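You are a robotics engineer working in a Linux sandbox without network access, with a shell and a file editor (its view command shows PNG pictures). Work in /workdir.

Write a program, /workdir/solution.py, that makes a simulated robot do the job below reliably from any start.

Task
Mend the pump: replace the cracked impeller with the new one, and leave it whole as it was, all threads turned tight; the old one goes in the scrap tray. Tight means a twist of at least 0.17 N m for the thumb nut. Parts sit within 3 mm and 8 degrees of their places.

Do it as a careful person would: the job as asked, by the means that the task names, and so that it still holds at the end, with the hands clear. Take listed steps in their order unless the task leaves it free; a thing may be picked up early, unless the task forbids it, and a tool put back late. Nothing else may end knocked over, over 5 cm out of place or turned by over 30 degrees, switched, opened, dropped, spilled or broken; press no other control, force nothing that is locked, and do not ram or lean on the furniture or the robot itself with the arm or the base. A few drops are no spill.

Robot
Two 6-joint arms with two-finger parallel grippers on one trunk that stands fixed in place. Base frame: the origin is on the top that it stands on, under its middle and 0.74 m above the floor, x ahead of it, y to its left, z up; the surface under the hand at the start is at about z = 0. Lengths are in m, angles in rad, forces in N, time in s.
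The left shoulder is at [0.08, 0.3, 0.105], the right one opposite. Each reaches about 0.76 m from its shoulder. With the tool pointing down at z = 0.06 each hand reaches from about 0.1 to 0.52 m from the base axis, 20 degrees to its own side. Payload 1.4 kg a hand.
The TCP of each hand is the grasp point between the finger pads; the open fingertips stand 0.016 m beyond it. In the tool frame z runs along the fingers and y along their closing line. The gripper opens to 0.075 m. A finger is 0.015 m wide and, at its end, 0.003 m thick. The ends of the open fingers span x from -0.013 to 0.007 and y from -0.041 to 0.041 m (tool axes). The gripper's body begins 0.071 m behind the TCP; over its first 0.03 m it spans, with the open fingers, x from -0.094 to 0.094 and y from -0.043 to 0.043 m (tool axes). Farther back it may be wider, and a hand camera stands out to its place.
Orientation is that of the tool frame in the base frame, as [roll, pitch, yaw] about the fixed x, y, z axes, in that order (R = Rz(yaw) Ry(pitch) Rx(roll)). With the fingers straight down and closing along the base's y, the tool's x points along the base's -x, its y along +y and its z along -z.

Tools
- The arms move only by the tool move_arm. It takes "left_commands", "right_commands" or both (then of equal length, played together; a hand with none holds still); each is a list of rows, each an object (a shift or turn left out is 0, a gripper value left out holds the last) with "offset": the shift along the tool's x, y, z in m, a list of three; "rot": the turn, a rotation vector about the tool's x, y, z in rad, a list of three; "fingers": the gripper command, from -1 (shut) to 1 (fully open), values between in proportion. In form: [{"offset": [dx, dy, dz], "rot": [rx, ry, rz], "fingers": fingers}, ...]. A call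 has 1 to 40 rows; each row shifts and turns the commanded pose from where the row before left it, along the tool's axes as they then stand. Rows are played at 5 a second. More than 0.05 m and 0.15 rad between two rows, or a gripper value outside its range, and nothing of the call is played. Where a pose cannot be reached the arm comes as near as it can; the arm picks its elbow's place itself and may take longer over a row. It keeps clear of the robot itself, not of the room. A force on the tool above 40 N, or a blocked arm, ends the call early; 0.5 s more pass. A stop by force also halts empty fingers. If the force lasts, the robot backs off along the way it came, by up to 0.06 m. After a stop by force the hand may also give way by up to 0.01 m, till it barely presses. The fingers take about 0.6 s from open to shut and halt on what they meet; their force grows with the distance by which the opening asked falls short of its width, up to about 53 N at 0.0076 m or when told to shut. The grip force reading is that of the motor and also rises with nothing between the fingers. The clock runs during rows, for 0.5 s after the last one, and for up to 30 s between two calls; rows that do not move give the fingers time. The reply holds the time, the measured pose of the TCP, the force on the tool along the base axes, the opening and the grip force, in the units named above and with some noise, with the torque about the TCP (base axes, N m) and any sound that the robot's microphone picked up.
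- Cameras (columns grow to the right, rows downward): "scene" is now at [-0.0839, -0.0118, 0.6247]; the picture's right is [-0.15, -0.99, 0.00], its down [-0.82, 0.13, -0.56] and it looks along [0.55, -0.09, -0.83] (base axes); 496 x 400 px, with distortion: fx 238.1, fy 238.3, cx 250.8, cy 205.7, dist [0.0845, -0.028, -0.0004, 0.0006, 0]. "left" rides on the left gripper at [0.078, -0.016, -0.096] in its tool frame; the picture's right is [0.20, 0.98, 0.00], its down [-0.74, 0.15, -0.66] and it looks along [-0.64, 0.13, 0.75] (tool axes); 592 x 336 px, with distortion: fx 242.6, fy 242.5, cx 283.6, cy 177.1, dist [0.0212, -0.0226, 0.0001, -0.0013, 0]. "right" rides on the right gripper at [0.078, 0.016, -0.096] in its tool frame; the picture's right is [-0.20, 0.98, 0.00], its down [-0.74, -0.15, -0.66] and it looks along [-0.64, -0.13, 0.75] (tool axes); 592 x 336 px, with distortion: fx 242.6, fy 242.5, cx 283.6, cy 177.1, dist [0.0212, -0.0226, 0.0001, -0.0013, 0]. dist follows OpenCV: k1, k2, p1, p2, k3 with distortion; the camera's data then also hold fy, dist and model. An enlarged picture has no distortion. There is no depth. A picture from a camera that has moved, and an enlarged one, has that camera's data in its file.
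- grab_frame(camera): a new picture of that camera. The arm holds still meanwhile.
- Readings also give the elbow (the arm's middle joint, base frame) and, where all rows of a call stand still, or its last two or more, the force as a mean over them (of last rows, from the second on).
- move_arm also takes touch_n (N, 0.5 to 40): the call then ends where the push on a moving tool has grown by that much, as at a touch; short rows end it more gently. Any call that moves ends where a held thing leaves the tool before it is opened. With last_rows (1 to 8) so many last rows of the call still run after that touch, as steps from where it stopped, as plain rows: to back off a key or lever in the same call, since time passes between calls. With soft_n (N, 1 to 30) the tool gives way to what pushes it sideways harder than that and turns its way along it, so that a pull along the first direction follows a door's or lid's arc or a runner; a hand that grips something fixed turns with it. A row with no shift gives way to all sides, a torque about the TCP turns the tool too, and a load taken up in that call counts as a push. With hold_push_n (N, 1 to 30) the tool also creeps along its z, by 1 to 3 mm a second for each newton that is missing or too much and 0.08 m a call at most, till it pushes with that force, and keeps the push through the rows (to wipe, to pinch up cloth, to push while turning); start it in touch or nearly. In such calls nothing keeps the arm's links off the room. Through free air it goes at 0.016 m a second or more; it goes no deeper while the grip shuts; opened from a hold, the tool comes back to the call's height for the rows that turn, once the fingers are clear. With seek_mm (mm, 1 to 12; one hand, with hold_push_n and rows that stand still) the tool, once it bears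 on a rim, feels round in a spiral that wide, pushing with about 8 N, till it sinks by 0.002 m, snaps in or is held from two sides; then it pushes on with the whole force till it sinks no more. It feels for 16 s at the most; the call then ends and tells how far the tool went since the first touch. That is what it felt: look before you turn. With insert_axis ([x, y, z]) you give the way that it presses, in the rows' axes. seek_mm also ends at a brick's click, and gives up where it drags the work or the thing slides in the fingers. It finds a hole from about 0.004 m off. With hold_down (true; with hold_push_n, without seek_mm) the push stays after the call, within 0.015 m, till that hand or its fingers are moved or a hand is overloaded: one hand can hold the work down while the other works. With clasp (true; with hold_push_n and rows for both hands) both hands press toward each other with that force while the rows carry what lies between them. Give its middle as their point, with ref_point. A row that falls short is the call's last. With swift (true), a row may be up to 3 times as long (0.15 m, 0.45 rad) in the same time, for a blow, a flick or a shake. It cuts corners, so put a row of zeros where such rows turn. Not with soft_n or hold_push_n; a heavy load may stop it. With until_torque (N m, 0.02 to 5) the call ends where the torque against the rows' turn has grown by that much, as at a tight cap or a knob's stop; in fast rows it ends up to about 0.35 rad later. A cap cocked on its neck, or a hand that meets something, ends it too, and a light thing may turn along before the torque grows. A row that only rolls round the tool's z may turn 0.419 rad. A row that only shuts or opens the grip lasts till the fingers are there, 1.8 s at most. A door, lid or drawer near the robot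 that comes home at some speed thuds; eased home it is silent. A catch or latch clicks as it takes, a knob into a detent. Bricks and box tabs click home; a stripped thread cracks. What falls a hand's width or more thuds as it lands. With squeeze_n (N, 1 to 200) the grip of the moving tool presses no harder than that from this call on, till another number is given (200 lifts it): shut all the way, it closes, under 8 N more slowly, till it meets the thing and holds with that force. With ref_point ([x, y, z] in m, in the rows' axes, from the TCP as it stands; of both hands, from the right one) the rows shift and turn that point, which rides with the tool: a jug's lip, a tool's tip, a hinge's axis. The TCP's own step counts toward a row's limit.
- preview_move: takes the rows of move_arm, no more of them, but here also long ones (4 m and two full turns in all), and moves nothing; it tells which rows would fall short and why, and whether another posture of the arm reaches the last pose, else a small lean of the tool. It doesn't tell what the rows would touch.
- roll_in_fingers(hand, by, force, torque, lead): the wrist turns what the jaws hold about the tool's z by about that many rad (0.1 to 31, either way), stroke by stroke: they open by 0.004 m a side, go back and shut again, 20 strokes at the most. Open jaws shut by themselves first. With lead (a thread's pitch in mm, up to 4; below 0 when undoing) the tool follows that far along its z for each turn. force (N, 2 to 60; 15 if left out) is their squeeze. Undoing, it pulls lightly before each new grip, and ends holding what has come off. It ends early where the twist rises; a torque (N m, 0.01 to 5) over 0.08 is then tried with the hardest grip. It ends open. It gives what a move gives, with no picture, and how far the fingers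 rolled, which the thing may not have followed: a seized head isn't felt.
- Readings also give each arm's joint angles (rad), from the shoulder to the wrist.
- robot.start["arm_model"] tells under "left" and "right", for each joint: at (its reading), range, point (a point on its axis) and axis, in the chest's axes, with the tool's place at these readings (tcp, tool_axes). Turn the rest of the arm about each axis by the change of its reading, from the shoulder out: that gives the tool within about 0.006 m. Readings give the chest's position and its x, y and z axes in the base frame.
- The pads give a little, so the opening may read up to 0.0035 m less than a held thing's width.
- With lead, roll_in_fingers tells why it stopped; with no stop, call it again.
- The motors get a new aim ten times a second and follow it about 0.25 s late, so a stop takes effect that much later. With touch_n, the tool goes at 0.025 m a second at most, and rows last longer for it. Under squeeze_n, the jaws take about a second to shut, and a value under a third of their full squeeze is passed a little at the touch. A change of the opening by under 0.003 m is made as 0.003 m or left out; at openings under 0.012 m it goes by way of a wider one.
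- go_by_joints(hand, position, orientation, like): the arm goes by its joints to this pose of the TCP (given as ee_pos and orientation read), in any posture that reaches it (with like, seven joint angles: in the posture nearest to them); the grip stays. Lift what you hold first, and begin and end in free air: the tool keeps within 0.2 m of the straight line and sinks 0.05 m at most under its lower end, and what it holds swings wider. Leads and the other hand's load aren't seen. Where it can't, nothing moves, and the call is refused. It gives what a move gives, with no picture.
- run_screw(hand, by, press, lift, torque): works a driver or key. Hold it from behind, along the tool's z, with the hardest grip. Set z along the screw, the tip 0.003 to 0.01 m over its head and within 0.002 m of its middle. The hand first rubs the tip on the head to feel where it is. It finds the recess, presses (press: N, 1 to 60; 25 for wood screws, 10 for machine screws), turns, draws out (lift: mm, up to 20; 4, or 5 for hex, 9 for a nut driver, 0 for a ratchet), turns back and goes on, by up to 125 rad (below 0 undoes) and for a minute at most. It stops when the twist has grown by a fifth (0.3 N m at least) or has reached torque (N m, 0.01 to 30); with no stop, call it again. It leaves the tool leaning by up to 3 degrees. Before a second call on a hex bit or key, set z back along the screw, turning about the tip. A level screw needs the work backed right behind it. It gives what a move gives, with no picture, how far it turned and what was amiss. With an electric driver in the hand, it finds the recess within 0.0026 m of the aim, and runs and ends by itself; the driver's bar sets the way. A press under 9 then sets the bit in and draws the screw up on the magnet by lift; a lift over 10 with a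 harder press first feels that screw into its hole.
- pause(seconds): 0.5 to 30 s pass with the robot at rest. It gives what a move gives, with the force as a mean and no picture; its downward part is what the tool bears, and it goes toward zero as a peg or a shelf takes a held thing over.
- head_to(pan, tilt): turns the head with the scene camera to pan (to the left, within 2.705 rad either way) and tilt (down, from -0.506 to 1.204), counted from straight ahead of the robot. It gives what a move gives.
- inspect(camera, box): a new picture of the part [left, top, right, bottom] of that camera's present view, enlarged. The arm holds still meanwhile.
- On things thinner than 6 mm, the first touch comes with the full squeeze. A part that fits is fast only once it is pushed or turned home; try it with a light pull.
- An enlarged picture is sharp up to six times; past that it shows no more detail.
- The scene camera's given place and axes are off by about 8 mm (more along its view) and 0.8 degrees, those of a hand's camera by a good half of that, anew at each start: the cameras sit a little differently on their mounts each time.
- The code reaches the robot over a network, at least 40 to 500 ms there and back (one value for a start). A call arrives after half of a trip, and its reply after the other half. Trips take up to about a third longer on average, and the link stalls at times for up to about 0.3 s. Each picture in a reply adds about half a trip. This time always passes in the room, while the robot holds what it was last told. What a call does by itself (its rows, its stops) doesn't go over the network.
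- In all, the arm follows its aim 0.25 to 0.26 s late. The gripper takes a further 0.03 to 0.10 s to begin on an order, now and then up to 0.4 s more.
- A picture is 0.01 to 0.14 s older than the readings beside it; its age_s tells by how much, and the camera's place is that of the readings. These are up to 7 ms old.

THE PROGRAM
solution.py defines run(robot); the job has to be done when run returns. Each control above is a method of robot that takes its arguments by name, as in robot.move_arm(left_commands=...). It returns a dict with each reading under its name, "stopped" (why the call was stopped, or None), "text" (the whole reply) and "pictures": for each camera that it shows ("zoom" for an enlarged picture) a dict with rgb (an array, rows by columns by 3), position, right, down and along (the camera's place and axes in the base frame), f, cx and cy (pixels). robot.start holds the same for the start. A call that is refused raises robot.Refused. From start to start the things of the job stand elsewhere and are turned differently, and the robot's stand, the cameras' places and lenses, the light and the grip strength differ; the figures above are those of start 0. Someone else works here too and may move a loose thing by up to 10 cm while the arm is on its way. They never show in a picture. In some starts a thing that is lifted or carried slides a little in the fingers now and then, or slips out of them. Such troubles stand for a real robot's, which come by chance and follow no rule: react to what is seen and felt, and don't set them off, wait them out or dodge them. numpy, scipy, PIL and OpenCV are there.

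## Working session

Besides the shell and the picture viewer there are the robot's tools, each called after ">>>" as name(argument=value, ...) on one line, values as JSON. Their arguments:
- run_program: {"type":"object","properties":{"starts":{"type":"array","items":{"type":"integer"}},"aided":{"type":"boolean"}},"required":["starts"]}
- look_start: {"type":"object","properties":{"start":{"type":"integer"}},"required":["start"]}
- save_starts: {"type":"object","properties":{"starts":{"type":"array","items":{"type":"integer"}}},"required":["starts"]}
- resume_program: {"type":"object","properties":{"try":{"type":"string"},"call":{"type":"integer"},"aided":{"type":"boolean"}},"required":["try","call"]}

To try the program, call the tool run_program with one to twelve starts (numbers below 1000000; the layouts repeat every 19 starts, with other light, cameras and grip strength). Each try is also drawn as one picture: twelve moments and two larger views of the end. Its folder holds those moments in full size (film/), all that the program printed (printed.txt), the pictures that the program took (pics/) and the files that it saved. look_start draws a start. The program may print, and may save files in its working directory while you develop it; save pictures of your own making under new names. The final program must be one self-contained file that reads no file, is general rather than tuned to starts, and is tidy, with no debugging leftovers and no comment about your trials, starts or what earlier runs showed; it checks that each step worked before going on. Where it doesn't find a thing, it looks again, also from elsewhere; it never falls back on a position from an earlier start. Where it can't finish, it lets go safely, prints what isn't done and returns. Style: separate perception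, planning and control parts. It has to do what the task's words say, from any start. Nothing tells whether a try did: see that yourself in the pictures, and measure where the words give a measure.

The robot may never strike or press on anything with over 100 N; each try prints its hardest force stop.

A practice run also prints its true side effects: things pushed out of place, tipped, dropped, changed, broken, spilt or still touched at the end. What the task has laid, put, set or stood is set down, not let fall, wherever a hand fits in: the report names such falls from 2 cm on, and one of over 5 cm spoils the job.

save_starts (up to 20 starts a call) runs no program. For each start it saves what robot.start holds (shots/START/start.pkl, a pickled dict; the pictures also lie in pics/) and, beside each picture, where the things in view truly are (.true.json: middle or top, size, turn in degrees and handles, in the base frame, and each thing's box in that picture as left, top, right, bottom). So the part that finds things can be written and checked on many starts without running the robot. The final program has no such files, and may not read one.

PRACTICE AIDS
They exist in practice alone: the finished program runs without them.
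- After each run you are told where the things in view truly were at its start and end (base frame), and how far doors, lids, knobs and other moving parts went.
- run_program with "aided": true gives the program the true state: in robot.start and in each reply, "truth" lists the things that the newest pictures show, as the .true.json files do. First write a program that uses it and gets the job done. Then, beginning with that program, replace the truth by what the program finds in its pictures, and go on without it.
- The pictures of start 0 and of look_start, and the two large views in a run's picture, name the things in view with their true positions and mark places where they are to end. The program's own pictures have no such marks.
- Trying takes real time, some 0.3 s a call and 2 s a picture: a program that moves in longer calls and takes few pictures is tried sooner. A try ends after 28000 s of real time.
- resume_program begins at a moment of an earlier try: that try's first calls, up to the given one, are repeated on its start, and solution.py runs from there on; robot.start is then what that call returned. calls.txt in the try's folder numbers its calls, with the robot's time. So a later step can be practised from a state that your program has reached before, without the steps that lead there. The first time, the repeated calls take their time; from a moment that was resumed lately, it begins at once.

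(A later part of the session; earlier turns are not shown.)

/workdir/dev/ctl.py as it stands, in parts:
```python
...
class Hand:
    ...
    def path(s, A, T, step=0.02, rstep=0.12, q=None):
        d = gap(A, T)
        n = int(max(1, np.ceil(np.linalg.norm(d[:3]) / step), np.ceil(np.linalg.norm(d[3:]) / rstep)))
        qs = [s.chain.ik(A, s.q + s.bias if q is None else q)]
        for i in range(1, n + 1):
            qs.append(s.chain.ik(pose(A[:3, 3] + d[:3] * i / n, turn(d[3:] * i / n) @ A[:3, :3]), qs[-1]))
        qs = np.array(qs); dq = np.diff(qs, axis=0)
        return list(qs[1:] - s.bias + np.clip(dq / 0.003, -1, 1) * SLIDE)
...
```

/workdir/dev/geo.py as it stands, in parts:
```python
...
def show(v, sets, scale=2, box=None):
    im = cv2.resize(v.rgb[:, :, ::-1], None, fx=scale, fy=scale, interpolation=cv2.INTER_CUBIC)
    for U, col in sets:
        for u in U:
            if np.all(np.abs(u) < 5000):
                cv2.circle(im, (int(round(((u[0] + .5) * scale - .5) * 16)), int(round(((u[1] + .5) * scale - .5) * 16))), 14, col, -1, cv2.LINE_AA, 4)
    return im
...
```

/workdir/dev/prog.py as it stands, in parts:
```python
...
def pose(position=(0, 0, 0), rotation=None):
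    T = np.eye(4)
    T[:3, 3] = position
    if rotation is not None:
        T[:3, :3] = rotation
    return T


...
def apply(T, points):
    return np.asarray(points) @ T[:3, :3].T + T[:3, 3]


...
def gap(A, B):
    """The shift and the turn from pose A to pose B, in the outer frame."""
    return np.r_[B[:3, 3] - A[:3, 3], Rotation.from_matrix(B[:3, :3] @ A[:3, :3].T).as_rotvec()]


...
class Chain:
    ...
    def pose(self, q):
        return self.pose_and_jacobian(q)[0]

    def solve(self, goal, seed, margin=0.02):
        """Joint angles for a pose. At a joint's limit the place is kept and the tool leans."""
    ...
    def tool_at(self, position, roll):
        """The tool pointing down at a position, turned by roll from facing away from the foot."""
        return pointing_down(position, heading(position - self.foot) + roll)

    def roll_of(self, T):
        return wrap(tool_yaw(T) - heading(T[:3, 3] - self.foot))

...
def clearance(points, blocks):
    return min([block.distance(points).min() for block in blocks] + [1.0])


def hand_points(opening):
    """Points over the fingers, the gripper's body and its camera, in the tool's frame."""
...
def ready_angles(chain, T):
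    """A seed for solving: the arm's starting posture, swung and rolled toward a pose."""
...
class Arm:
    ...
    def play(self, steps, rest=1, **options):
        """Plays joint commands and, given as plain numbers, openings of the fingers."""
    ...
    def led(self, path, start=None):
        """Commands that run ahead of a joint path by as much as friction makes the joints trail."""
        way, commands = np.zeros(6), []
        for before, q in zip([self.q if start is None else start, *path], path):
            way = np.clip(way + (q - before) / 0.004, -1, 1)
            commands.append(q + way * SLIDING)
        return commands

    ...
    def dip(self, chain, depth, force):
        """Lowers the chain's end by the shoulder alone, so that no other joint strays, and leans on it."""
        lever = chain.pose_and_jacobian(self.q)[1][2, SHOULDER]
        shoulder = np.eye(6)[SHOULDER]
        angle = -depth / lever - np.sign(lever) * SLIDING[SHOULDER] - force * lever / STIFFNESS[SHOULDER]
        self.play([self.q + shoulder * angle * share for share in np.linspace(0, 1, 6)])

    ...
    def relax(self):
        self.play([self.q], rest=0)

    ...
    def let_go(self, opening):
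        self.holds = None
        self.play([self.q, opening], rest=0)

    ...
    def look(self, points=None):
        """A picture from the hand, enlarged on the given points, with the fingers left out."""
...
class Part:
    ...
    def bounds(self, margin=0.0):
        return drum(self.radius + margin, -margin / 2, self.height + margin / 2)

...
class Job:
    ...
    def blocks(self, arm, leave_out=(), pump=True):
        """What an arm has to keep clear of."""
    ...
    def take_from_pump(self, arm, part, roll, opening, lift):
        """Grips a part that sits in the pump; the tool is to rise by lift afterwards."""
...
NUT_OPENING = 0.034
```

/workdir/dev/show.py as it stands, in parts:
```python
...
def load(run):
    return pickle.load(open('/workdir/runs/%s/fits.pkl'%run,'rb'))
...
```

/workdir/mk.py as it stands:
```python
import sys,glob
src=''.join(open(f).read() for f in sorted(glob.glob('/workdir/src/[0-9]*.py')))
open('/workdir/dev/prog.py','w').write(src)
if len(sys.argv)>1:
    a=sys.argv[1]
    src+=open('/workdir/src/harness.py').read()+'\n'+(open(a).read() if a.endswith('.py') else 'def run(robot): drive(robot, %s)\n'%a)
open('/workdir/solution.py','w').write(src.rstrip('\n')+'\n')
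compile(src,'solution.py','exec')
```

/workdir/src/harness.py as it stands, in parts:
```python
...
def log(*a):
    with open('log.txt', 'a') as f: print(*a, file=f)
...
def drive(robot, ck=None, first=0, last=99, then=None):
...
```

View /tmp/a.png

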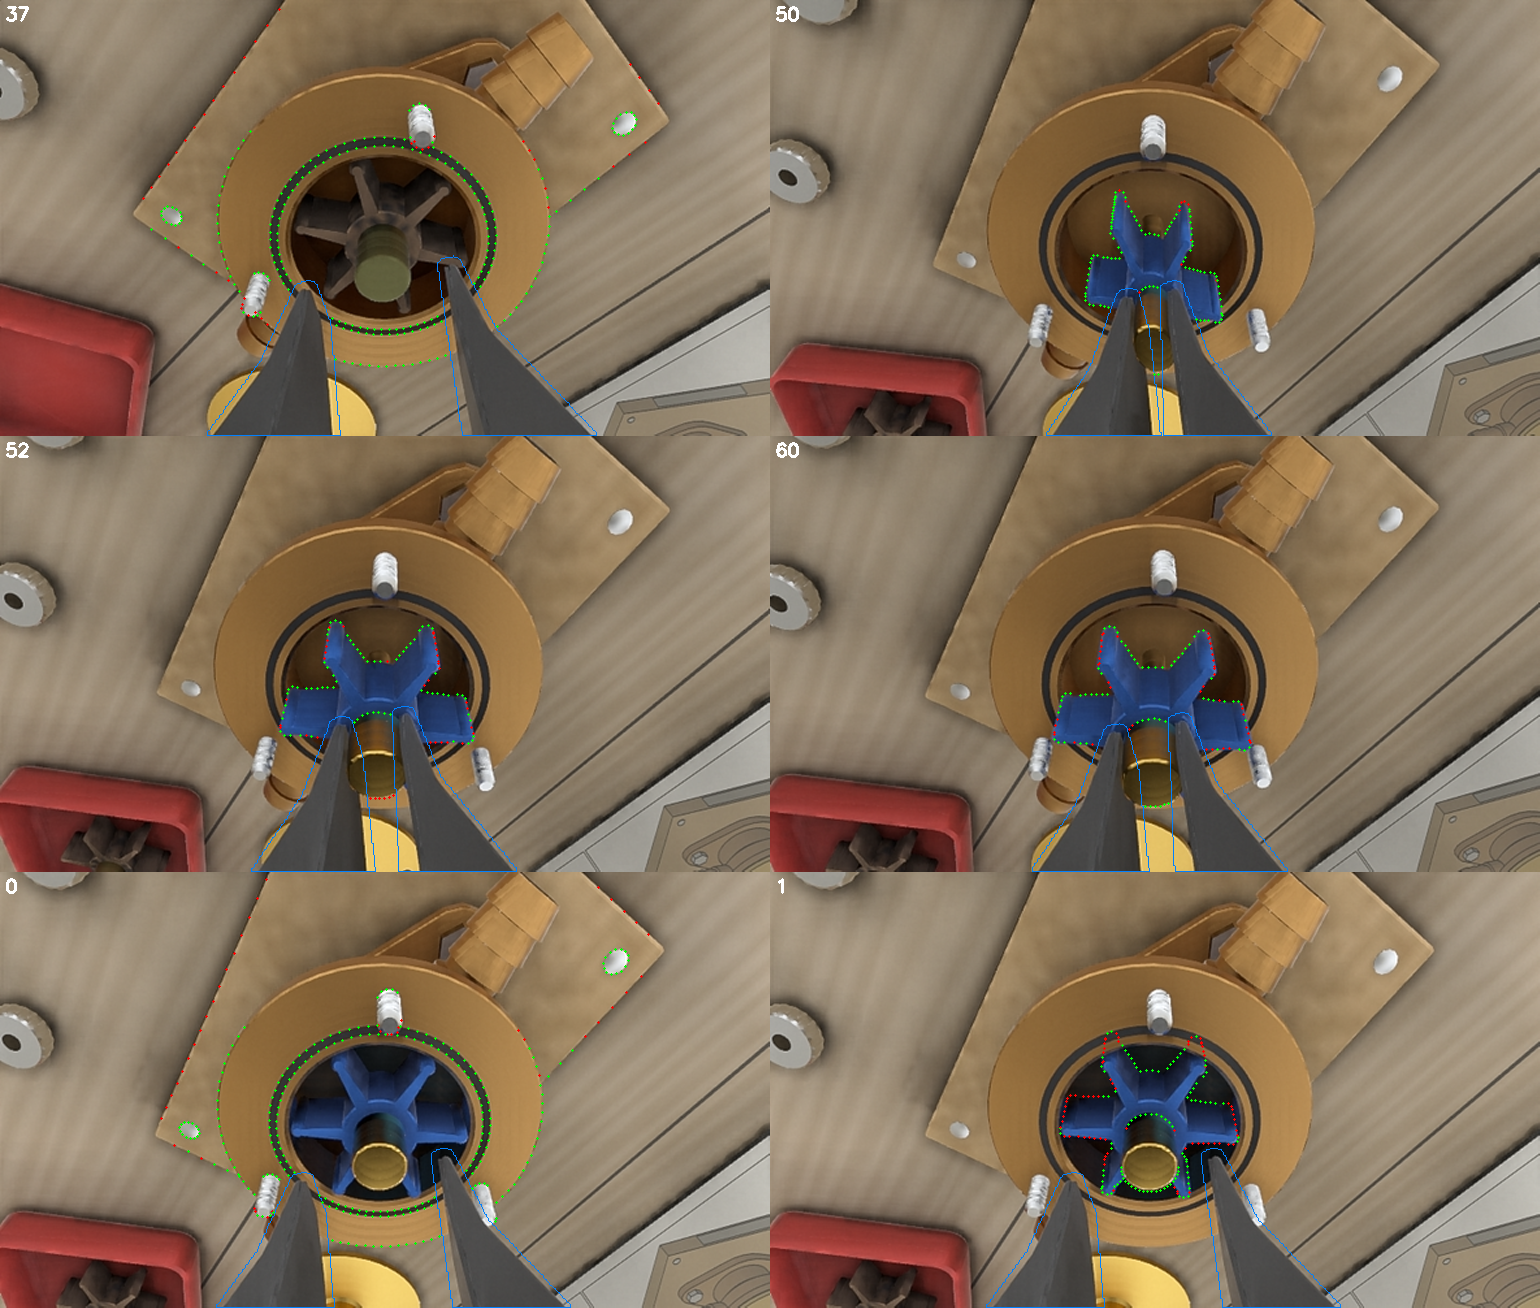

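```bash
cd /workdir
cat > /tmp/e2.py <<'EOF'
def run(robot):
    def then(job):
        arm = job.worker; nut = job.nuts[1]
        job.take_from_pump(arm, nut, 1.0, NUT_OPENING, 0)
        def note(tag):
            r = job.robot.last; arm.look(apply(nut.pose, nut.bounds(.01)))
            t = min((t for t in job.robot.truth if t['name'] == 'thumb nut'), key=lambda t: np.linalg.norm(t['centre'] - nut.pose[:3, 3]))
            log('N', tag, 'cmd %.3f' % arm.chain.roll_of(arm.chain.pose(arm.command)), 'roll %.3f' % arm.chain.roll_of(arm.pose), 'lag', (arm.lag * 1000).round().astype(int), 'mz', r['right_wrist_torque'], 'f', r['right_wrist_force'], 'w', arm.opening, r['right_grip_force'], 'true', t['yaw'], t['centre'])
        centre = np.r_[nut.pose[:2, 3], arm.pose[2, 3]]
        def go(roll):
            arm.play(arm.led([arm.chain.solve(arm.chain.tool_at(centre, roll), arm.q)], arm.command), rest=2)
        note('start')
        for roll in list(np.arange(1.03, 1.3, .03)) + [1.5, 1.7, 1.9]: go(roll); note('undo')
        for roll in [1.7, 1.5, 1.3, 1.2] + list(np.arange(1.15, 0.4, -.04)) + list(np.arange(0.3, -1.9, -.15)): go(roll); note('do')
        arm.relax(); note('relaxed'); arm.let_go(NUT_OPENING); note('open')
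    drive(robot, ck='016_start0/ck_0.pkl', first=99, then=then)
EOF
python mk.py /tmp/e2.py
```

```text
(no output)
```

>>> resume_program(try="016_start0", call=5, aided=true)

```text
start 0: the program ran to its end; ended at 85 s after 112 calls; force stops 0; side effects: none; picture: runs/018_start0/film.png
truly, at the start (base frame, m): new impeller middle [0.19, 0.096, 0.019], turned 63.0 degrees; pump cover middle [0.33, -0.048, 0.085], turned -90.0 degrees; thumb nut middle [0.371, -0.048, 0.084], turned -90.0 degrees; thumb nut middle [0.309, -0.012, 0.084], turned -90.0 degrees; thumb nut middle [0.31, -0.084, 0.084], turned -90.0 degrees; scrap top [0.282, -0.261, 0.004], turned -67.0 degrees; scrap tray middle [0.282, -0.261, 0.014], turned -67.0 degrees; pump leaflet middle [0.601, -0.173, 0.133], turned -90.0 degrees
truly, at the end (base frame, m): new impeller middle [0.19, 0.096, 0.019], turned 63.0 degrees; pump cover middle [0.33, -0.048, 0.085], turned -90.0 degrees; thumb nut middle [0.309, -0.012, 0.084], turned -104.0 degrees; thumb nut middle [0.31, -0.084, 0.084], turned -90.0 degrees; scrap top [0.282, -0.261, 0.004], turned -67.0 degrees; scrap tray middle [0.282, -0.261, 0.014], turned -67.0 degrees; pump leaflet middle [0.601, -0.173, 0.133], turned -90.0 degrees
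```

```bash
cd /workdir && grep "^N\|!!\|Error" runs/018_start0/log.txt | cut -c1-200
```

```text
N start cmd 1.002 roll 1.010 lag [  3   3 -10   8  -5   5] mz [0.0, 0.03, 0.03] f [0.9, 2.2, 0.2] w 0.0216 26.2 true -90.0 [0.31, -0.012, 0.084]
N undo cmd 1.038 roll 1.023 lag [  3 -13  10  -6  -2 -14] mz [-0.03, -0.01, -0.08] f [-0.2, 2.4, 0.7] w 0.0216 26.0 true -89.0 [0.31, -0.012, 0.084]
N undo cmd 1.067 roll 1.043 lag [  5   2  11  -3   0 -23] mz [0.11, -0.11, -0.09] f [-0.7, 1.2, 3.2] w 0.0216 26.1 true -88.0 [0.31, -0.012, 0.084]
N undo cmd 1.098 roll 1.080 lag [  3 -10   5   0   3 -16] mz [-0.03, 0.16, -0.09] f [1.6, 1.8, 2.1] w 0.0216 25.8 true -87.0 [0.309, -0.012, 0.084]
N undo cmd 1.127 roll 1.109 lag [  7   5   5   2   4 -15] mz [0.05, -0.07, -0.08] f [1.1, 0.4, 1.5] w 0.0216 26.3 true -85.0 [0.31, -0.012, 0.084]
N undo cmd 1.158 roll 1.140 lag [  4 -13  11  -5  10 -14] mz [0.08, 0.03, -0.1] f [1.4, 3.6, 1.7] w 0.0216 25.6 true -83.0 [0.31, -0.012, 0.084]
N undo cmd 1.186 roll 1.170 lag [  7   6   5   2   1 -14] mz [0.1, -0.05, -0.04] f [2.6, 0.9, 3.3] w 0.0216 25.8 true -81.0 [0.31, -0.012, 0.084]
N undo cmd 1.220 roll 1.208 lag [ 1 -9  5 -1 13 -6] mz [-0.1, 0.16, -0.08] f [1.3, 3.4, 1.2] w 0.0216 25.8 true -79.0 [0.309, -0.012, 0.084]
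N undo cmd 1.244 roll 1.231 lag [  8   5   7   1   1 -12] mz [0.16, -0.08, -0.1] f [0.1, -1.0, 1.8] w 0.0216 26.2 true -78.0 [0.31, -0.012, 0.084]
N undo cmd 1.280 roll 1.261 lag [  2 -15  14  -8  14 -12] mz [0.05, -0.08, -0.05] f [1.2, 3.5, 1.5] w 0.0216 26.1 true -76.0 [0.31, -0.012, 0.084]
N undo cmd 1.304 roll 1.291 lag [  9   0  13  -4   1 -12] mz [0.01, 0.12, -0.05] f [2.5, 2.4, 3.7] w 0.0216 26.5 true -75.0 [0.309, -0.012, 0.084]
N undo cmd 1.510 roll 1.496 lag [  7 -16  14  -7  12  -8] mz [0.02, 0.03, -0.05] f [1.3, 2.7, 1.2] w 0.0216 26.1 true -63.0 [0.31, -0.012, 0.084]
N undo cmd 1.704 roll 1.699 lag [  7 -14  10  -3   1  -4] mz [-0.06, 0.13, -0.02] f [2.8, 3.3, 1.4] w 0.0216 26.2 true -51.0 [0.309, -0.012, 0.084]
N undo cmd 1.910 roll 1.901 lag [  6 -16  12  -2   9  -4] mz [0.1, -0.03, -0.03] f [1.8, 2.9, 0.4] w 0.0216 25.5 true -40.0 [0.309, -0.012, 0.084]
N do cmd 1.690 roll 1.715 lag [ 11  16 -19  17   0  25] mz [-0.16, 0.12, 0.03] f [-1.1, -2.8, 0.6] w 0.0216 25.9 true -50.0 [0.309, -0.012, 0.084]
N do cmd 1.496 roll 1.517 lag [  3  11 -11   8  10  25] mz [-0.07, 0.05, 0.06] f [-2.5, -2.3, 0.0] w 0.0216 26.3 true -61.0 [0.309, -0.012, 0.084]
N do cmd 1.290 roll 1.319 lag [  5  16 -19  14  -3  27] mz [-0.14, 0.16, 0.06] f [-1.7, -2.4, -0.6] w 0.0216 26.2 true -72.0 [0.309, -0.012, 0.084]
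N do cmd 1.196 roll 1.216 lag [  0  16 -19  14   4  22] mz [-0.06, 0.1, 0.03] f [-1.9, -1.5, 0.5] w 0.0216 25.4 true -78.0 [0.309, -0.012, 0.084]
N do cmd 1.139 roll 1.167 lag [  5   8 -28  16  -4  24] mz [-0.15, 0.06, 0.06] f [-2.1, -3.0, -3.3] w 0.0216 25.8 true -81.0 [0.309, -0.012, 0.084]
N do cmd 1.106 roll 1.126 lag [ -1  21 -24  19   5  21] mz [-0.05, 0.13, 0.08] f [-0.7, -2.0, -0.3] w 0.0216 25.9 true -83.0 [0.309, -0.012, 0.084]
N do cmd 1.059 roll 1.090 lag [  1   9 -36  21  -9  25] mz [-0.07, 0.08, 0.07] f [-0.9, -3.6, -4.4] w 0.0216 26.6 true -85.0 [0.309, -0.012, 0.084]
N do cmd 1.026 roll 1.051 lag [ -4  19 -22  18   1  24] mz [-0.04, -0.01, 0.14] f [-1.8, -2.0, 0.3] w 0.0216 25.9 true -87.0 [0.309, -0.012, 0.084]
N do cmd 0.979 roll 1.016 lag [  1   1 -25  10 -11  30] mz [-0.1, 0.05, 0.15] f [-1.5, -3.8, -3.1] w 0.0216 25.8 true -88.0 [0.309, -0.012, 0.084]
N do cmd 0.946 roll 0.973 lag [ -6  11 -10   7  -2  25] mz [-0.05, -0.04, 0.17] f [-2.9, -1.5, -0.2] w 0.0216 25.9 true -90.0 [0.31, -0.012, 0.084]
N do cmd 0.899 roll 0.945 lag [ -1  -1 -23   7 -14  37] mz [-0.08, 0.02, 0.23] f [0.4, 0.3, -0.4] w 0.0216 26.0 true -91.0 [0.309, -0.012, 0.084]
N do cmd 0.866 roll 0.904 lag [ -6  12 -11   5   2  37] mz [0.06, -0.19, 0.12] f [-5.5, -4.9, 1.0] w 0.0216 25.7 true -93.0 [0.31, -0.012, 0.084]
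N do cmd 0.819 roll 0.865 lag [  0  -2 -21   5 -10  38] mz [-0.08, 0.06, 0.21] f [-1.0, -3.7, -4.0] w 0.0216 25.7 true -94.0 [0.309, -0.012, 0.084]
N do cmd 0.786 roll 0.830 lag [ -8  19 -20  15   1  41] mz [-0.09, 0.01, 0.26] f [-1.6, -2.6, 0.3] w 0.0216 25.6 true -95.0 [0.309, -0.012, 0.084]
N do cmd 0.739 roll 0.792 lag [ -1   5 -31  14 -11  44] mz [-0.12, 0.03, 0.28] f [0.5, -1.1, -2.6] w 0.0216 26.5 true -96.0 [0.309, -0.012, 0.084]
N do cmd 0.706 roll 0.752 lag [ -8  24 -27  22   2  43] mz [-0.08, 0.05, 0.24] f [-2.3, -0.6, 1.0] w 0.0219 26.7 true -97.0 [0.309, -0.012, 0.084]
N do cmd 0.659 roll 0.710 lag [ -1   5 -32  15  -7  44] mz [-0.07, 0.19, 0.21] f [-1.3, -2.0, -4.0] w 0.0219 27.3 true -97.0 [0.309, -0.012, 0.084]
N do cmd 0.626 roll 0.660 lag [ -7  16 -13  11   3  33] mz [-0.02, 0.04, 0.21] f [-2.4, -1.1, 0.4] w 0.0219 27.4 true -98.0 [0.309, -0.012, 0.084]
N do cmd 0.579 roll 0.625 lag [ -1   0 -23   7  -7  39] mz [-0.02, 0.12, 0.2] f [-1.8, -3.1, -3.3] w 0.0219 27.8 true -98.0 [0.309, -0.012, 0.084]
N do cmd 0.546 roll 0.579 lag [ -7  23 -22  20   5  33] mz [-0.07, 0.15, 0.15] f [-1.9, -0.3, -0.2] w 0.0219 27.8 true -98.0 [0.309, -0.012, 0.084]
N do cmd 0.499 roll 0.543 lag [ -1   3 -29  11  -6  38] mz [0.04, 0.15, 0.16] f [-1.8, -5.2, -5.8] w 0.0219 27.4 true -98.0 [0.309, -0.012, 0.084]
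N do cmd 0.466 roll 0.494 lag [ -7  19 -14  14   5  27] mz [0.02, -0.04, 0.14] f [-3.2, -2.0, 0.0] w 0.0219 27.8 true -98.0 [0.309, -0.012, 0.084]
N do cmd 0.419 roll 0.452 lag [ -2   5 -30  13  -9  26] mz [0.02, 0.06, 0.16] f [-1.7, -3.3, -2.7] w 0.0219 26.5 true -98.0 [0.309, -0.012, 0.084]
N do cmd 0.295 roll 0.320 lag [-9 10 -8  6  4 24] mz [0.05, 0.12, 0.17] f [-1.5, -1.5, 0.1] w 0.0213 30.8 true -98.0 [0.309, -0.012, 0.084]
N do cmd 0.139 roll 0.191 lag [-10  -5 -12   7  -4  45] mz [-0.07, 0.07, 0.27] f [-2.1, -1.7, -1.5] w 0.0216 31.6 true -101.0 [0.31, -0.012, 0.084]
N do cmd -0.005 roll 0.035 lag [-11  12   0   9   5  37] mz [0.13, 0.16, 0.27] f [-0.7, -0.4, 0.5] w 0.0219 32.9 true -101.0 [0.31, -0.012, 0.084]
N do cmd -0.161 roll -0.132 lag [ -7 -11  -1  -1  -2  25] mz [0.05, 0.04, 0.16] f [-1.2, -0.8, -1.6] w 0.0216 32.1 true -101.0 [0.31, -0.012, 0.084]
N do cmd -0.305 roll -0.273 lag [-9  1 17  0  6 30] mz [0.05, -0.01, 0.23] f [2.7, 2.6, 3.0] w 0.0213 30.6 true -101.0 [0.309, -0.012, 0.084]
N do cmd -0.461 roll -0.412 lag [-10 -14  12  -1  -6  42] mz [0.06, -0.05, 0.3] f [2.6, 1.8, 1.5] w 0.0216 32.8 true -102.0 [0.31, -0.012, 0.084]
N do cmd -0.605 roll -0.572 lag [-12  -8   3   4   5  31] mz [-0.07, 0.03, 0.25] f [2.6, 3.7, 1.7] w 0.0219 33.1 true -102.0 [0.31, -0.012, 0.084]
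N do cmd -0.761 roll -0.735 lag [ -6 -15  12  -1   0  23] mz [-0.16, -0.05, 0.17] f [2.8, 2.9, 1.3] w 0.0216 32.0 true -102.0 [0.309, -0.012, 0.084]
N do cmd -0.905 roll -0.867 lag [-10  -8   3  12   4  36] mz [0.07, -0.05, 0.28] f [2.2, 1.9, 1.3] w 0.0216 31.4 true -103.0 [0.309, -0.012, 0.084]
N do cmd -1.060 roll -1.018 lag [-12  -7   1  12  -7  37] mz [-0.02, -0.08, 0.25] f [2.7, 3.0, 0.5] w 0.0219 33.2 true -103.0 [0.31, -0.012, 0.084]
N do cmd -1.204 roll -1.182 lag [-10 -12   8   5   4  22] mz [-0.02, -0.03, 0.16] f [1.6, 2.1, 0.5] w 0.0219 30.5 true -103.0 [0.31, -0.012, 0.084]
N do cmd -1.360 roll -1.325 lag [ -6 -14  10   6  -7  30] mz [-0.12, 0.02, 0.2] f [2.1, 3.2, 0.5] w 0.0213 28.4 true -103.0 [0.309, -0.012, 0.084]
N do cmd -1.504 roll -1.463 lag [ -9 -15  11   8   1  40] mz [0.05, -0.05, 0.28] f [1.9, 2.0, 1.6] w 0.0219 30.6 true -103.0 [0.31, -0.012, 0.084]
N do cmd -1.660 roll -1.626 lag [ -7 -18  15   2  -7  30] mz [-0.04, -0.1, 0.2] f [1.9, 1.9, 0.3] w 0.0219 31.2 true -103.0 [0.309, -0.012, 0.084]
N do cmd -1.804 roll -1.783 lag [ -4 -21  19  -2   1  21] mz [-0.01, -0.05, 0.11] f [1.6, 2.7, 1.0] w 0.0216 29.6 true -104.0 [0.309, -0.012, 0.084]
N relaxed cmd -1.783 roll -1.783 lag [-1 -1  1 -1  0  0] mz [0.06, -0.03, -0.05] f [-2.4, -1.7, -1.9] w 0.0216 28.9 true -104.0 [0.309, -0.012, 0.084]
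N open cmd -1.783 roll -1.783 lag [ 0  0 -2  0  0  0] mz [-0.01, -0.01, -0.02] f [-1.3, -0.8, -0.3] w 0.0336 0.0 true -104.0 [0.309, -0.012, 0.084]
```

```bash
cd /workdir && cat > /tmp/e2.py <<'EOF'
def run(robot):
    def then(job):
        arm = job.worker; nut = job.nuts[1]; nut.squeeze = 200
        job.take_from_pump(arm, nut, 1.0, NUT_OPENING, 0)
        def note(tag):
            r = job.robot.last; arm.look(apply(nut.pose, nut.bounds(.01)))
            t = min((t for t in job.robot.truth if t['name'] == 'thumb nut'), key=lambda t: np.linalg.norm(t['centre'] - nut.pose[:3, 3]))
            log('N', tag, 'cmd %.3f' % arm.chain.roll_of(arm.chain.pose(arm.command)), 'roll %.3f' % arm.chain.roll_of(arm.pose), 'lag', (arm.lag * 1000).round().astype(int), 'mz', r['right_wrist_torque'][2], 'f', r['right_wrist_force'], 'w', arm.opening, r['right_grip_force'], 'true', t['yaw'], t['centre'])
        centre = np.r_[nut.pose[:2, 3], arm.pose[2, 3]]
        def go(roll):
            arm.play(arm.led([arm.chain.solve(arm.chain.tool_at(centre, roll), arm.q)], arm.command), rest=2)
        note('start')
        for roll in [1.2, 1.4, 1.6]: go(roll); note('undo')
        for roll in [1.4, 1.3, 1.2] + list(np.arange(1.15, 0.0, -.05)) + list(np.arange(-0.1, -1.9, -.15)): go(roll); note('do')
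        arm.relax(); note('relaxed')
        for roll in arm.chain.roll_of(arm.pose) + np.arange(.03, .5, .03): go(roll); note('undo')
        arm.let_go(NUT_OPENING); note('open')
    drive(robot, ck='016_start0/ck_0.pkl', first=99, then=then)
EOF
python mk.py /tmp/e2.py
```

```text
(no output)
```

>>> resume_program(try="016_start0", call=5, aided=true)

```text
start 0: the program ran to its end; ended at 92 s after 124 calls; force stops 0; side effects: none; picture: runs/019_start0/film.png
truly, at the start (base frame, m): new impeller middle [0.19, 0.096, 0.019], turned 63.0 degrees; pump cover middle [0.33, -0.048, 0.085], turned -90.0 degrees; thumb nut middle [0.371, -0.048, 0.084], turned -90.0 degrees; thumb nut middle [0.309, -0.012, 0.084], turned -90.0 degrees; thumb nut middle [0.31, -0.084, 0.084], turned -90.0 degrees; scrap top [0.282, -0.261, 0.004], turned -67.0 degrees; scrap tray middle [0.282, -0.261, 0.014], turned -67.0 degrees; pump leaflet middle [0.601, -0.173, 0.133], turned -90.0 degrees
truly, at the end (base frame, m): new impeller middle [0.19, 0.096, 0.019], turned 63.0 degrees; pump cover middle [0.33, -0.048, 0.085], turned -90.0 degrees; thumb nut middle [0.371, -0.048, 0.084], turned -90.0 degrees; thumb nut middle [0.309, -0.012, 0.084], turned -105.0 degrees; thumb nut middle [0.31, -0.084, 0.084], turned -90.0 degrees; scrap top [0.282, -0.261, 0.004], turned -67.0 degrees; scrap tray middle [0.282, -0.261, 0.014], turned -67.0 degrees; pump leaflet middle [0.601, -0.173, 0.133], turned -90.0 degrees
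```

```bash
cd /workdir && grep "^N\|!!\|Error" runs/019_start0/log.txt | cut -c1-200
```

```text
N start cmd 1.003 roll 1.010 lag [ 4  2 -8  6 -5  5] mz -0.02 f [-0.1, -0.5, 0.8] w 0.0213 53.1 true -90.0 [0.31, -0.012, 0.084]
N undo cmd 1.208 roll 1.202 lag [ 7 -9  6 -2  1 -5] mz -0.05 f [2.9, 4.3, 3.4] w 0.0213 53.2 true -79.0 [0.309, -0.012, 0.084]
N undo cmd 1.406 roll 1.392 lag [  9 -17  17 -10   3 -12] mz -0.07 f [0.8, 2.8, 1.4] w 0.0213 53.2 true -68.0 [0.31, -0.012, 0.084]
N undo cmd 1.609 roll 1.604 lag [  7 -13  11  -5   8  -1] mz -0.06 f [2.3, 3.8, 1.5] w 0.0213 52.9 true -56.0 [0.309, -0.012, 0.084]
N do cmd 1.390 roll 1.406 lag [  3  13 -14  12  -3  14] mz 0.08 f [-2.4, -2.4, -0.7] w 0.0213 52.9 true -67.0 [0.31, -0.012, 0.084]
N do cmd 1.296 roll 1.317 lag [  5  15 -18  14   4  22] mz 0.07 f [-1.1, -2.2, -0.1] w 0.0213 53.6 true -72.0 [0.31, -0.012, 0.084]
N do cmd 1.190 roll 1.220 lag [ -2  20 -24  18  -9  25] mz 0.08 f [-0.9, -2.0, -0.1] w 0.0213 52.4 true -78.0 [0.309, -0.012, 0.084]
N do cmd 1.145 roll 1.170 lag [  2   9 -28  15   0  23] mz 0.06 f [-1.8, -3.9, -2.6] w 0.0213 53.2 true -81.0 [0.309, -0.012, 0.084]
N do cmd 1.089 roll 1.113 lag [ -3  15 -16  10 -11  18] mz 0.08 f [-3.1, -2.9, 0.3] w 0.0213 53.7 true -84.0 [0.31, -0.012, 0.084]
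N do cmd 1.045 roll 1.078 lag [  0   1 -18   4  -2  30] mz 0.07 f [-0.1, -1.5, -1.5] w 0.0213 52.6 true -85.0 [0.309, -0.012, 0.084]
N do cmd 0.989 roll 1.020 lag [ -6   9  -8   1 -13  23] mz 0.14 f [-1.7, -2.6, 0.2] w 0.0213 52.1 true -89.0 [0.31, -0.012, 0.084]
N do cmd 0.945 roll 0.985 lag [  0  -1 -17   2  -2  36] mz 0.17 f [-0.5, -1.0, -1.4] w 0.0213 52.5 true -90.0 [0.309, -0.012, 0.084]
N do cmd 0.889 roll 0.933 lag [ -5  15 -16   6 -10  36] mz 0.17 f [-2.8, -1.3, 0.9] w 0.0213 53.0 true -93.0 [0.31, -0.012, 0.084]
N do cmd 0.845 roll 0.896 lag [  1   5 -26   8   2  48] mz 0.23 f [-0.8, -1.9, -2.6] w 0.0213 53.2 true -95.0 [0.309, -0.012, 0.084]
N do cmd 0.789 roll 0.845 lag [ -5  16 -18   6  -7  49] mz 0.32 f [-1.5, -1.2, -0.1] w 0.0213 53.1 true -98.0 [0.31, -0.012, 0.084]
N do cmd 0.745 roll 0.797 lag [ -1   1 -21   4   4  49] mz 0.29 f [-1.9, -2.9, -3.7] w 0.0213 53.5 true -100.0 [0.309, -0.012, 0.084]
N do cmd 0.689 roll 0.753 lag [ -7  17 -18   7 -10  54] mz 0.36 f [-2.4, -3.1, -0.2] w 0.0213 53.0 true -102.0 [0.309, -0.012, 0.084]
N do cmd 0.645 roll 0.710 lag [ -3   4 -28   8   3  60] mz 0.45 f [-2.7, -4.2, -4.5] w 0.0213 53.6 true -104.0 [0.309, -0.012, 0.084]
N do cmd 0.589 roll 0.658 lag [ -9  23 -26  15 -10  58] mz 0.43 f [-2.1, -2.0, -0.2] w 0.0213 53.4 true -106.0 [0.309, -0.012, 0.084]
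N do cmd 0.545 roll 0.614 lag [ -5   9 -36  13   2  63] mz 0.47 f [-2.5, -3.5, -3.6] w 0.0216 53.2 true -108.0 [0.309, -0.012, 0.084]
N do cmd 0.489 roll 0.568 lag [-11  26 -28  17 -10  67] mz 0.48 f [-1.7, -2.7, 1.0] w 0.0216 53.4 true -110.0 [0.309, -0.012, 0.084]
N do cmd 0.445 roll 0.517 lag [ -7   3 -27   7   1  65] mz 0.45 f [0.1, -1.1, -0.9] w 0.0216 53.1 true -112.0 [0.309, -0.012, 0.084]
N do cmd 0.389 roll 0.464 lag [-11  18 -13   8  -9  63] mz 0.47 f [-1.0, -1.8, 0.4] w 0.0216 53.2 true -113.0 [0.309, -0.012, 0.084]
N do cmd 0.345 roll 0.408 lag [ -7  -1 -22   4   2  58] mz 0.44 f [-0.9, -2.5, -2.0] w 0.0216 53.2 true -114.0 [0.309, -0.012, 0.084]
N do cmd 0.289 roll 0.353 lag [ -9  18 -11  10  -4  56] mz 0.42 f [-2.9, -3.0, 0.7] w 0.0216 52.9 true -114.0 [0.309, -0.012, 0.084]
N do cmd 0.245 roll 0.301 lag [ -5  -2 -20   2   5  52] mz 0.36 f [-2.6, -3.3, -3.4] w 0.0219 53.1 true -114.0 [0.309, -0.012, 0.084]
N do cmd 0.189 roll 0.240 lag [ -8  19 -10  12  -2  44] mz 0.28 f [-1.2, -1.2, 0.1] w 0.0216 52.9 true -115.0 [0.309, -0.012, 0.084]
N do cmd 0.145 roll 0.188 lag [ -6   0 -24   8   4  40] mz 0.27 f [-1.9, -2.0, -3.4] w 0.0216 53.0 true -115.0 [0.309, -0.012, 0.084]
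N do cmd 0.089 roll 0.124 lag [ -7  21 -12  19  -3  30] mz 0.2 f [-1.1, -0.8, 2.0] w 0.0213 53.4 true -115.0 [0.309, -0.012, 0.084]
N do cmd 0.045 roll 0.082 lag [ -4   2 -27  13   6  36] mz 0.28 f [-1.9, -1.6, -3.9] w 0.0213 53.4 true -115.0 [0.309, -0.012, 0.084]
N do cmd -0.111 roll -0.038 lag [-12  20 -10  23  -5  63] mz 0.48 f [-0.8, 0.4, 1.7] w 0.0213 52.8 true -115.0 [0.309, -0.012, 0.084]
N do cmd -0.255 roll -0.195 lag [-12  -5  -6  11   8  57] mz 0.45 f [0.5, 0.7, -0.2] w 0.0216 53.2 true -116.0 [0.309, -0.012, 0.084]
N do cmd -0.411 roll -0.366 lag [-9 -3 13  3 -2 40] mz 0.27 f [2.8, 2.4, 1.5] w 0.0216 53.1 true -116.0 [0.309, -0.012, 0.084]
N do cmd -0.555 roll -0.511 lag [-10 -10   6   6   6  42] mz 0.29 f [2.1, 3.6, 1.9] w 0.0213 53.1 true -116.0 [0.309, -0.012, 0.084]
N do cmd -0.711 roll -0.639 lag [-12 -14  11   6  -5  64] mz 0.49 f [2.1, 1.4, -0.4] w 0.0216 52.6 true -117.0 [0.309, -0.012, 0.084]
N do cmd -0.855 roll -0.807 lag [-13  -6  -1  11   5  46] mz 0.37 f [0.5, 3.4, 0.8] w 0.0219 52.4 true -117.0 [0.309, -0.012, 0.084]
N do cmd -1.011 roll -0.977 lag [-11 -12   8   5  -8  28] mz 0.19 f [2.0, 2.9, 1.5] w 0.0213 53.0 true -117.0 [0.309, -0.012, 0.084]
N do cmd -1.154 roll -1.104 lag [-13 -17  15   5  -1  47] mz 0.42 f [3.6, 3.1, 2.0] w 0.0213 53.3 true -118.0 [0.309, -0.012, 0.084]
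N do cmd -1.310 roll -1.244 lag [-12 -20  20   0 -14  57] mz 0.41 f [2.6, 1.9, 0.4] w 0.0216 52.4 true -118.0 [0.309, -0.012, 0.084]
N do cmd -1.454 roll -1.412 lag [-13 -16  13   6  -3  39] mz 0.33 f [0.8, 3.4, 1.7] w 0.0216 53.3 true -119.0 [0.309, -0.012, 0.084]
N do cmd -1.610 roll -1.570 lag [ -9 -17  14   6 -18  31] mz 0.28 f [2.4, 2.8, 1.9] w 0.0213 53.1 true -119.0 [0.309, -0.012, 0.084]
N do cmd -1.754 roll -1.694 lag [ -8 -15  11  13  -7  57] mz 0.48 f [2.1, 3.3, 1.6] w 0.0213 53.0 true -119.0 [0.309, -0.012, 0.084]
N relaxed cmd -1.694 roll -1.692 lag [-1 -1  0  0 -1  1] mz 0.05 f [-1.1, -0.3, 0.9] w 0.0213 52.5 true -119.0 [0.309, -0.012, 0.084]
N undo cmd -1.658 roll -1.676 lag [ -5  15 -21  26  -4 -20] mz -0.01 f [-0.8, -0.3, 0.4] w 0.0213 52.4 true -119.0 [0.309, -0.012, 0.084]
N undo cmd -1.622 roll -1.654 lag [  2  -5 -13  14   9 -29] mz -0.14 f [-0.8, 0.0, -1.1] w 0.0213 53.2 true -119.0 [0.309, -0.012, 0.084]
N undo cmd -1.598 roll -1.632 lag [ -6  13 -18  20  -5 -37] mz -0.17 f [0.2, 1.1, 0.8] w 0.0213 52.8 true -119.0 [0.309, -0.012, 0.084]
N undo cmd -1.562 roll -1.610 lag [  1  -1 -20  17   8 -44] mz -0.2 f [-1.2, 0.4, -2.0] w 0.0213 53.0 true -119.0 [0.309, -0.012, 0.084]
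N undo cmd -1.538 roll -1.581 lag [ -1  12 -17  18   1 -43] mz -0.24 f [-1.4, 1.1, -0.5] w 0.0213 53.5 true -118.0 [0.309, -0.012, 0.084]
N undo cmd -1.502 roll -1.565 lag [  5  -2 -19  14  14 -56] mz -0.34 f [-0.5, 1.1, -1.4] w 0.0213 52.4 true -118.0 [0.309, -0.012, 0.084]
N undo cmd -1.478 roll -1.539 lag [ -2  13 -18  16   1 -60] mz -0.38 f [-1.8, -0.2, 0.0] w 0.0213 52.9 true -117.0 [0.309, -0.012, 0.084]
N undo cmd -1.442 roll -1.510 lag [  5  -3 -17  12  14 -62] mz -0.41 f [-1.7, 0.9, -1.2] w 0.0213 53.1 true -117.0 [0.309, -0.012, 0.084]
N undo cmd -1.418 roll -1.477 lag [ -1   6  -7   6   2 -57] mz -0.39 f [-0.8, 1.2, 0.6] w 0.0213 52.8 true -116.0 [0.309, -0.012, 0.084]
N undo cmd -1.382 roll -1.456 lag [  6  -8  -9   4  14 -67] mz -0.43 f [0.3, 1.8, -1.9] w 0.0213 52.8 true -115.0 [0.309, -0.012, 0.084]
N undo cmd -1.358 roll -1.426 lag [ -1  13 -18  14   4 -66] mz -0.39 f [-1.6, 0.9, -3.2] w 0.0213 52.6 true -114.0 [0.309, -0.012, 0.084]
N undo cmd -1.322 roll -1.393 lag [  6  -3 -17  11  14 -64] mz -0.43 f [-1.9, -0.8, -4.8] w 0.0213 53.2 true -112.0 [0.309, -0.012, 0.084]
N undo cmd -1.298 roll -1.358 lag [ -1  12 -15  12   3 -57] mz -0.34 f [-2.0, 0.7, -0.1] w 0.0213 52.9 true -110.0 [0.309, -0.012, 0.084]
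N undo cmd -1.262 roll -1.330 lag [  6  -3 -16  12  13 -60] mz -0.35 f [-0.2, 1.1, 0.7] w 0.0216 53.6 true -109.0 [0.309, -0.012, 0.084]
N undo cmd -1.238 roll -1.285 lag [  1   6  -7   8   5 -43] mz -0.29 f [-2.7, 0.5, -0.1] w 0.0216 53.5 true -106.0 [0.309, -0.012, 0.084]
N undo cmd -1.202 roll -1.265 lag [  8  -7 -10   7  15 -55] mz -0.35 f [-0.6, 1.0, 0.5] w 0.0216 52.6 true -105.0 [0.309, -0.012, 0.084]
N open cmd -1.265 roll -1.269 lag [ 2 -2  2 -1  7 -1] mz -0.05 f [-1.7, -0.7, -1.1] w 0.0336 0.1 true -105.0 [0.309, -0.012, 0.084]
```

```bash
cd /workdir
cat > dev/ck.py <<'EOF'
import sys,pickle,types
sys.path.insert(0,'/workdir/dev')
from prog import *
np.set_printoptions(precision=4,suppress=True,linewidth=200)
CLASSES = {c.__name__: c for c in (Job, Arm, Part, Chain, Block, Shape, View)}
class L(pickle.Unpickler):
    def persistent_load(s,k): return None if k=='robot' else CLASSES[k]
def ck(path): return L(open('/workdir/runs/'+path,'rb')).load()[0]
EOF
python - <<'EOF'
import sys; sys.path.insert(0,'/workdir/dev')
from ck import *
job=ck('016_start0/ck_0.pkl'); arm=job.worker
print(arm.motors.low, arm.motors.high)
for xy in ((.371,-.048),(.371,.002)):
  for z in (.095,.1005,.107,.115):
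    row=[];cl=[]
    for roll in np.linspace(-2,2,11):
        T=arm.chain.tool_at(np.r_[xy,z],roll); q=arm.chain.solve(T,ready_angles(arm.chain,T),margin=.01)
        row.append(np.degrees(np.linalg.norm(gap(arm.chain.pose(q),T)[3:]))); cl.append(clearance(apply(T,hand_points(.034)),job.blocks(arm,pump=False)))
    print(xy,z,np.round(row,1))
  print(np.round(cl,3))
EOF
```

```text
[-2.5831 -1.5359  0.0349 -1.5359  0.0349 -2.0595] [3.0194 2.0595 3.0543 1.5359 3.1067 2.0595]
(0.371, -0.048) 0.095 [0. 0. 0. 0. 0. 0. 0. 0. 0. 0. 0.]
(0.371, -0.048) 0.1005 [0. 0. 0. 0. 0. 0. 0. 0. 0. 0. 0.]
(0.371, -0.048) 0.107 [0.  0.  0.  0.  0.2 0.6 0.2 0.  0.  0.  0. ]
(0.371, -0.048) 0.115 [0.  0.  0.  0.3 1.4 1.8 1.4 0.3 0.  0.  0. ]
[0.146 0.123 0.112 0.116 0.113 0.115 0.13  0.147 0.139 0.114 0.103]
(0.371, 0.002) 0.095 [0.  0.  0.  1.8 3.2 3.7 3.2 1.8 0.  0.  0. ]
(0.371, 0.002) 0.1005 [0.  0.  0.6 2.5 3.9 4.4 3.9 2.5 0.6 0.  0. ]
(0.371, 0.002) 0.107 [0.  0.  1.5 3.4 4.8 5.3 4.8 3.4 1.5 0.  0. ]
(0.371, 0.002) 0.115 [0.  0.5 2.6 4.5 5.9 6.4 5.9 4.5 2.6 0.5 0. ]
[0.126 0.119 0.112 0.119 0.112 0.117 0.134 0.145 0.132 0.11  0.103]
```

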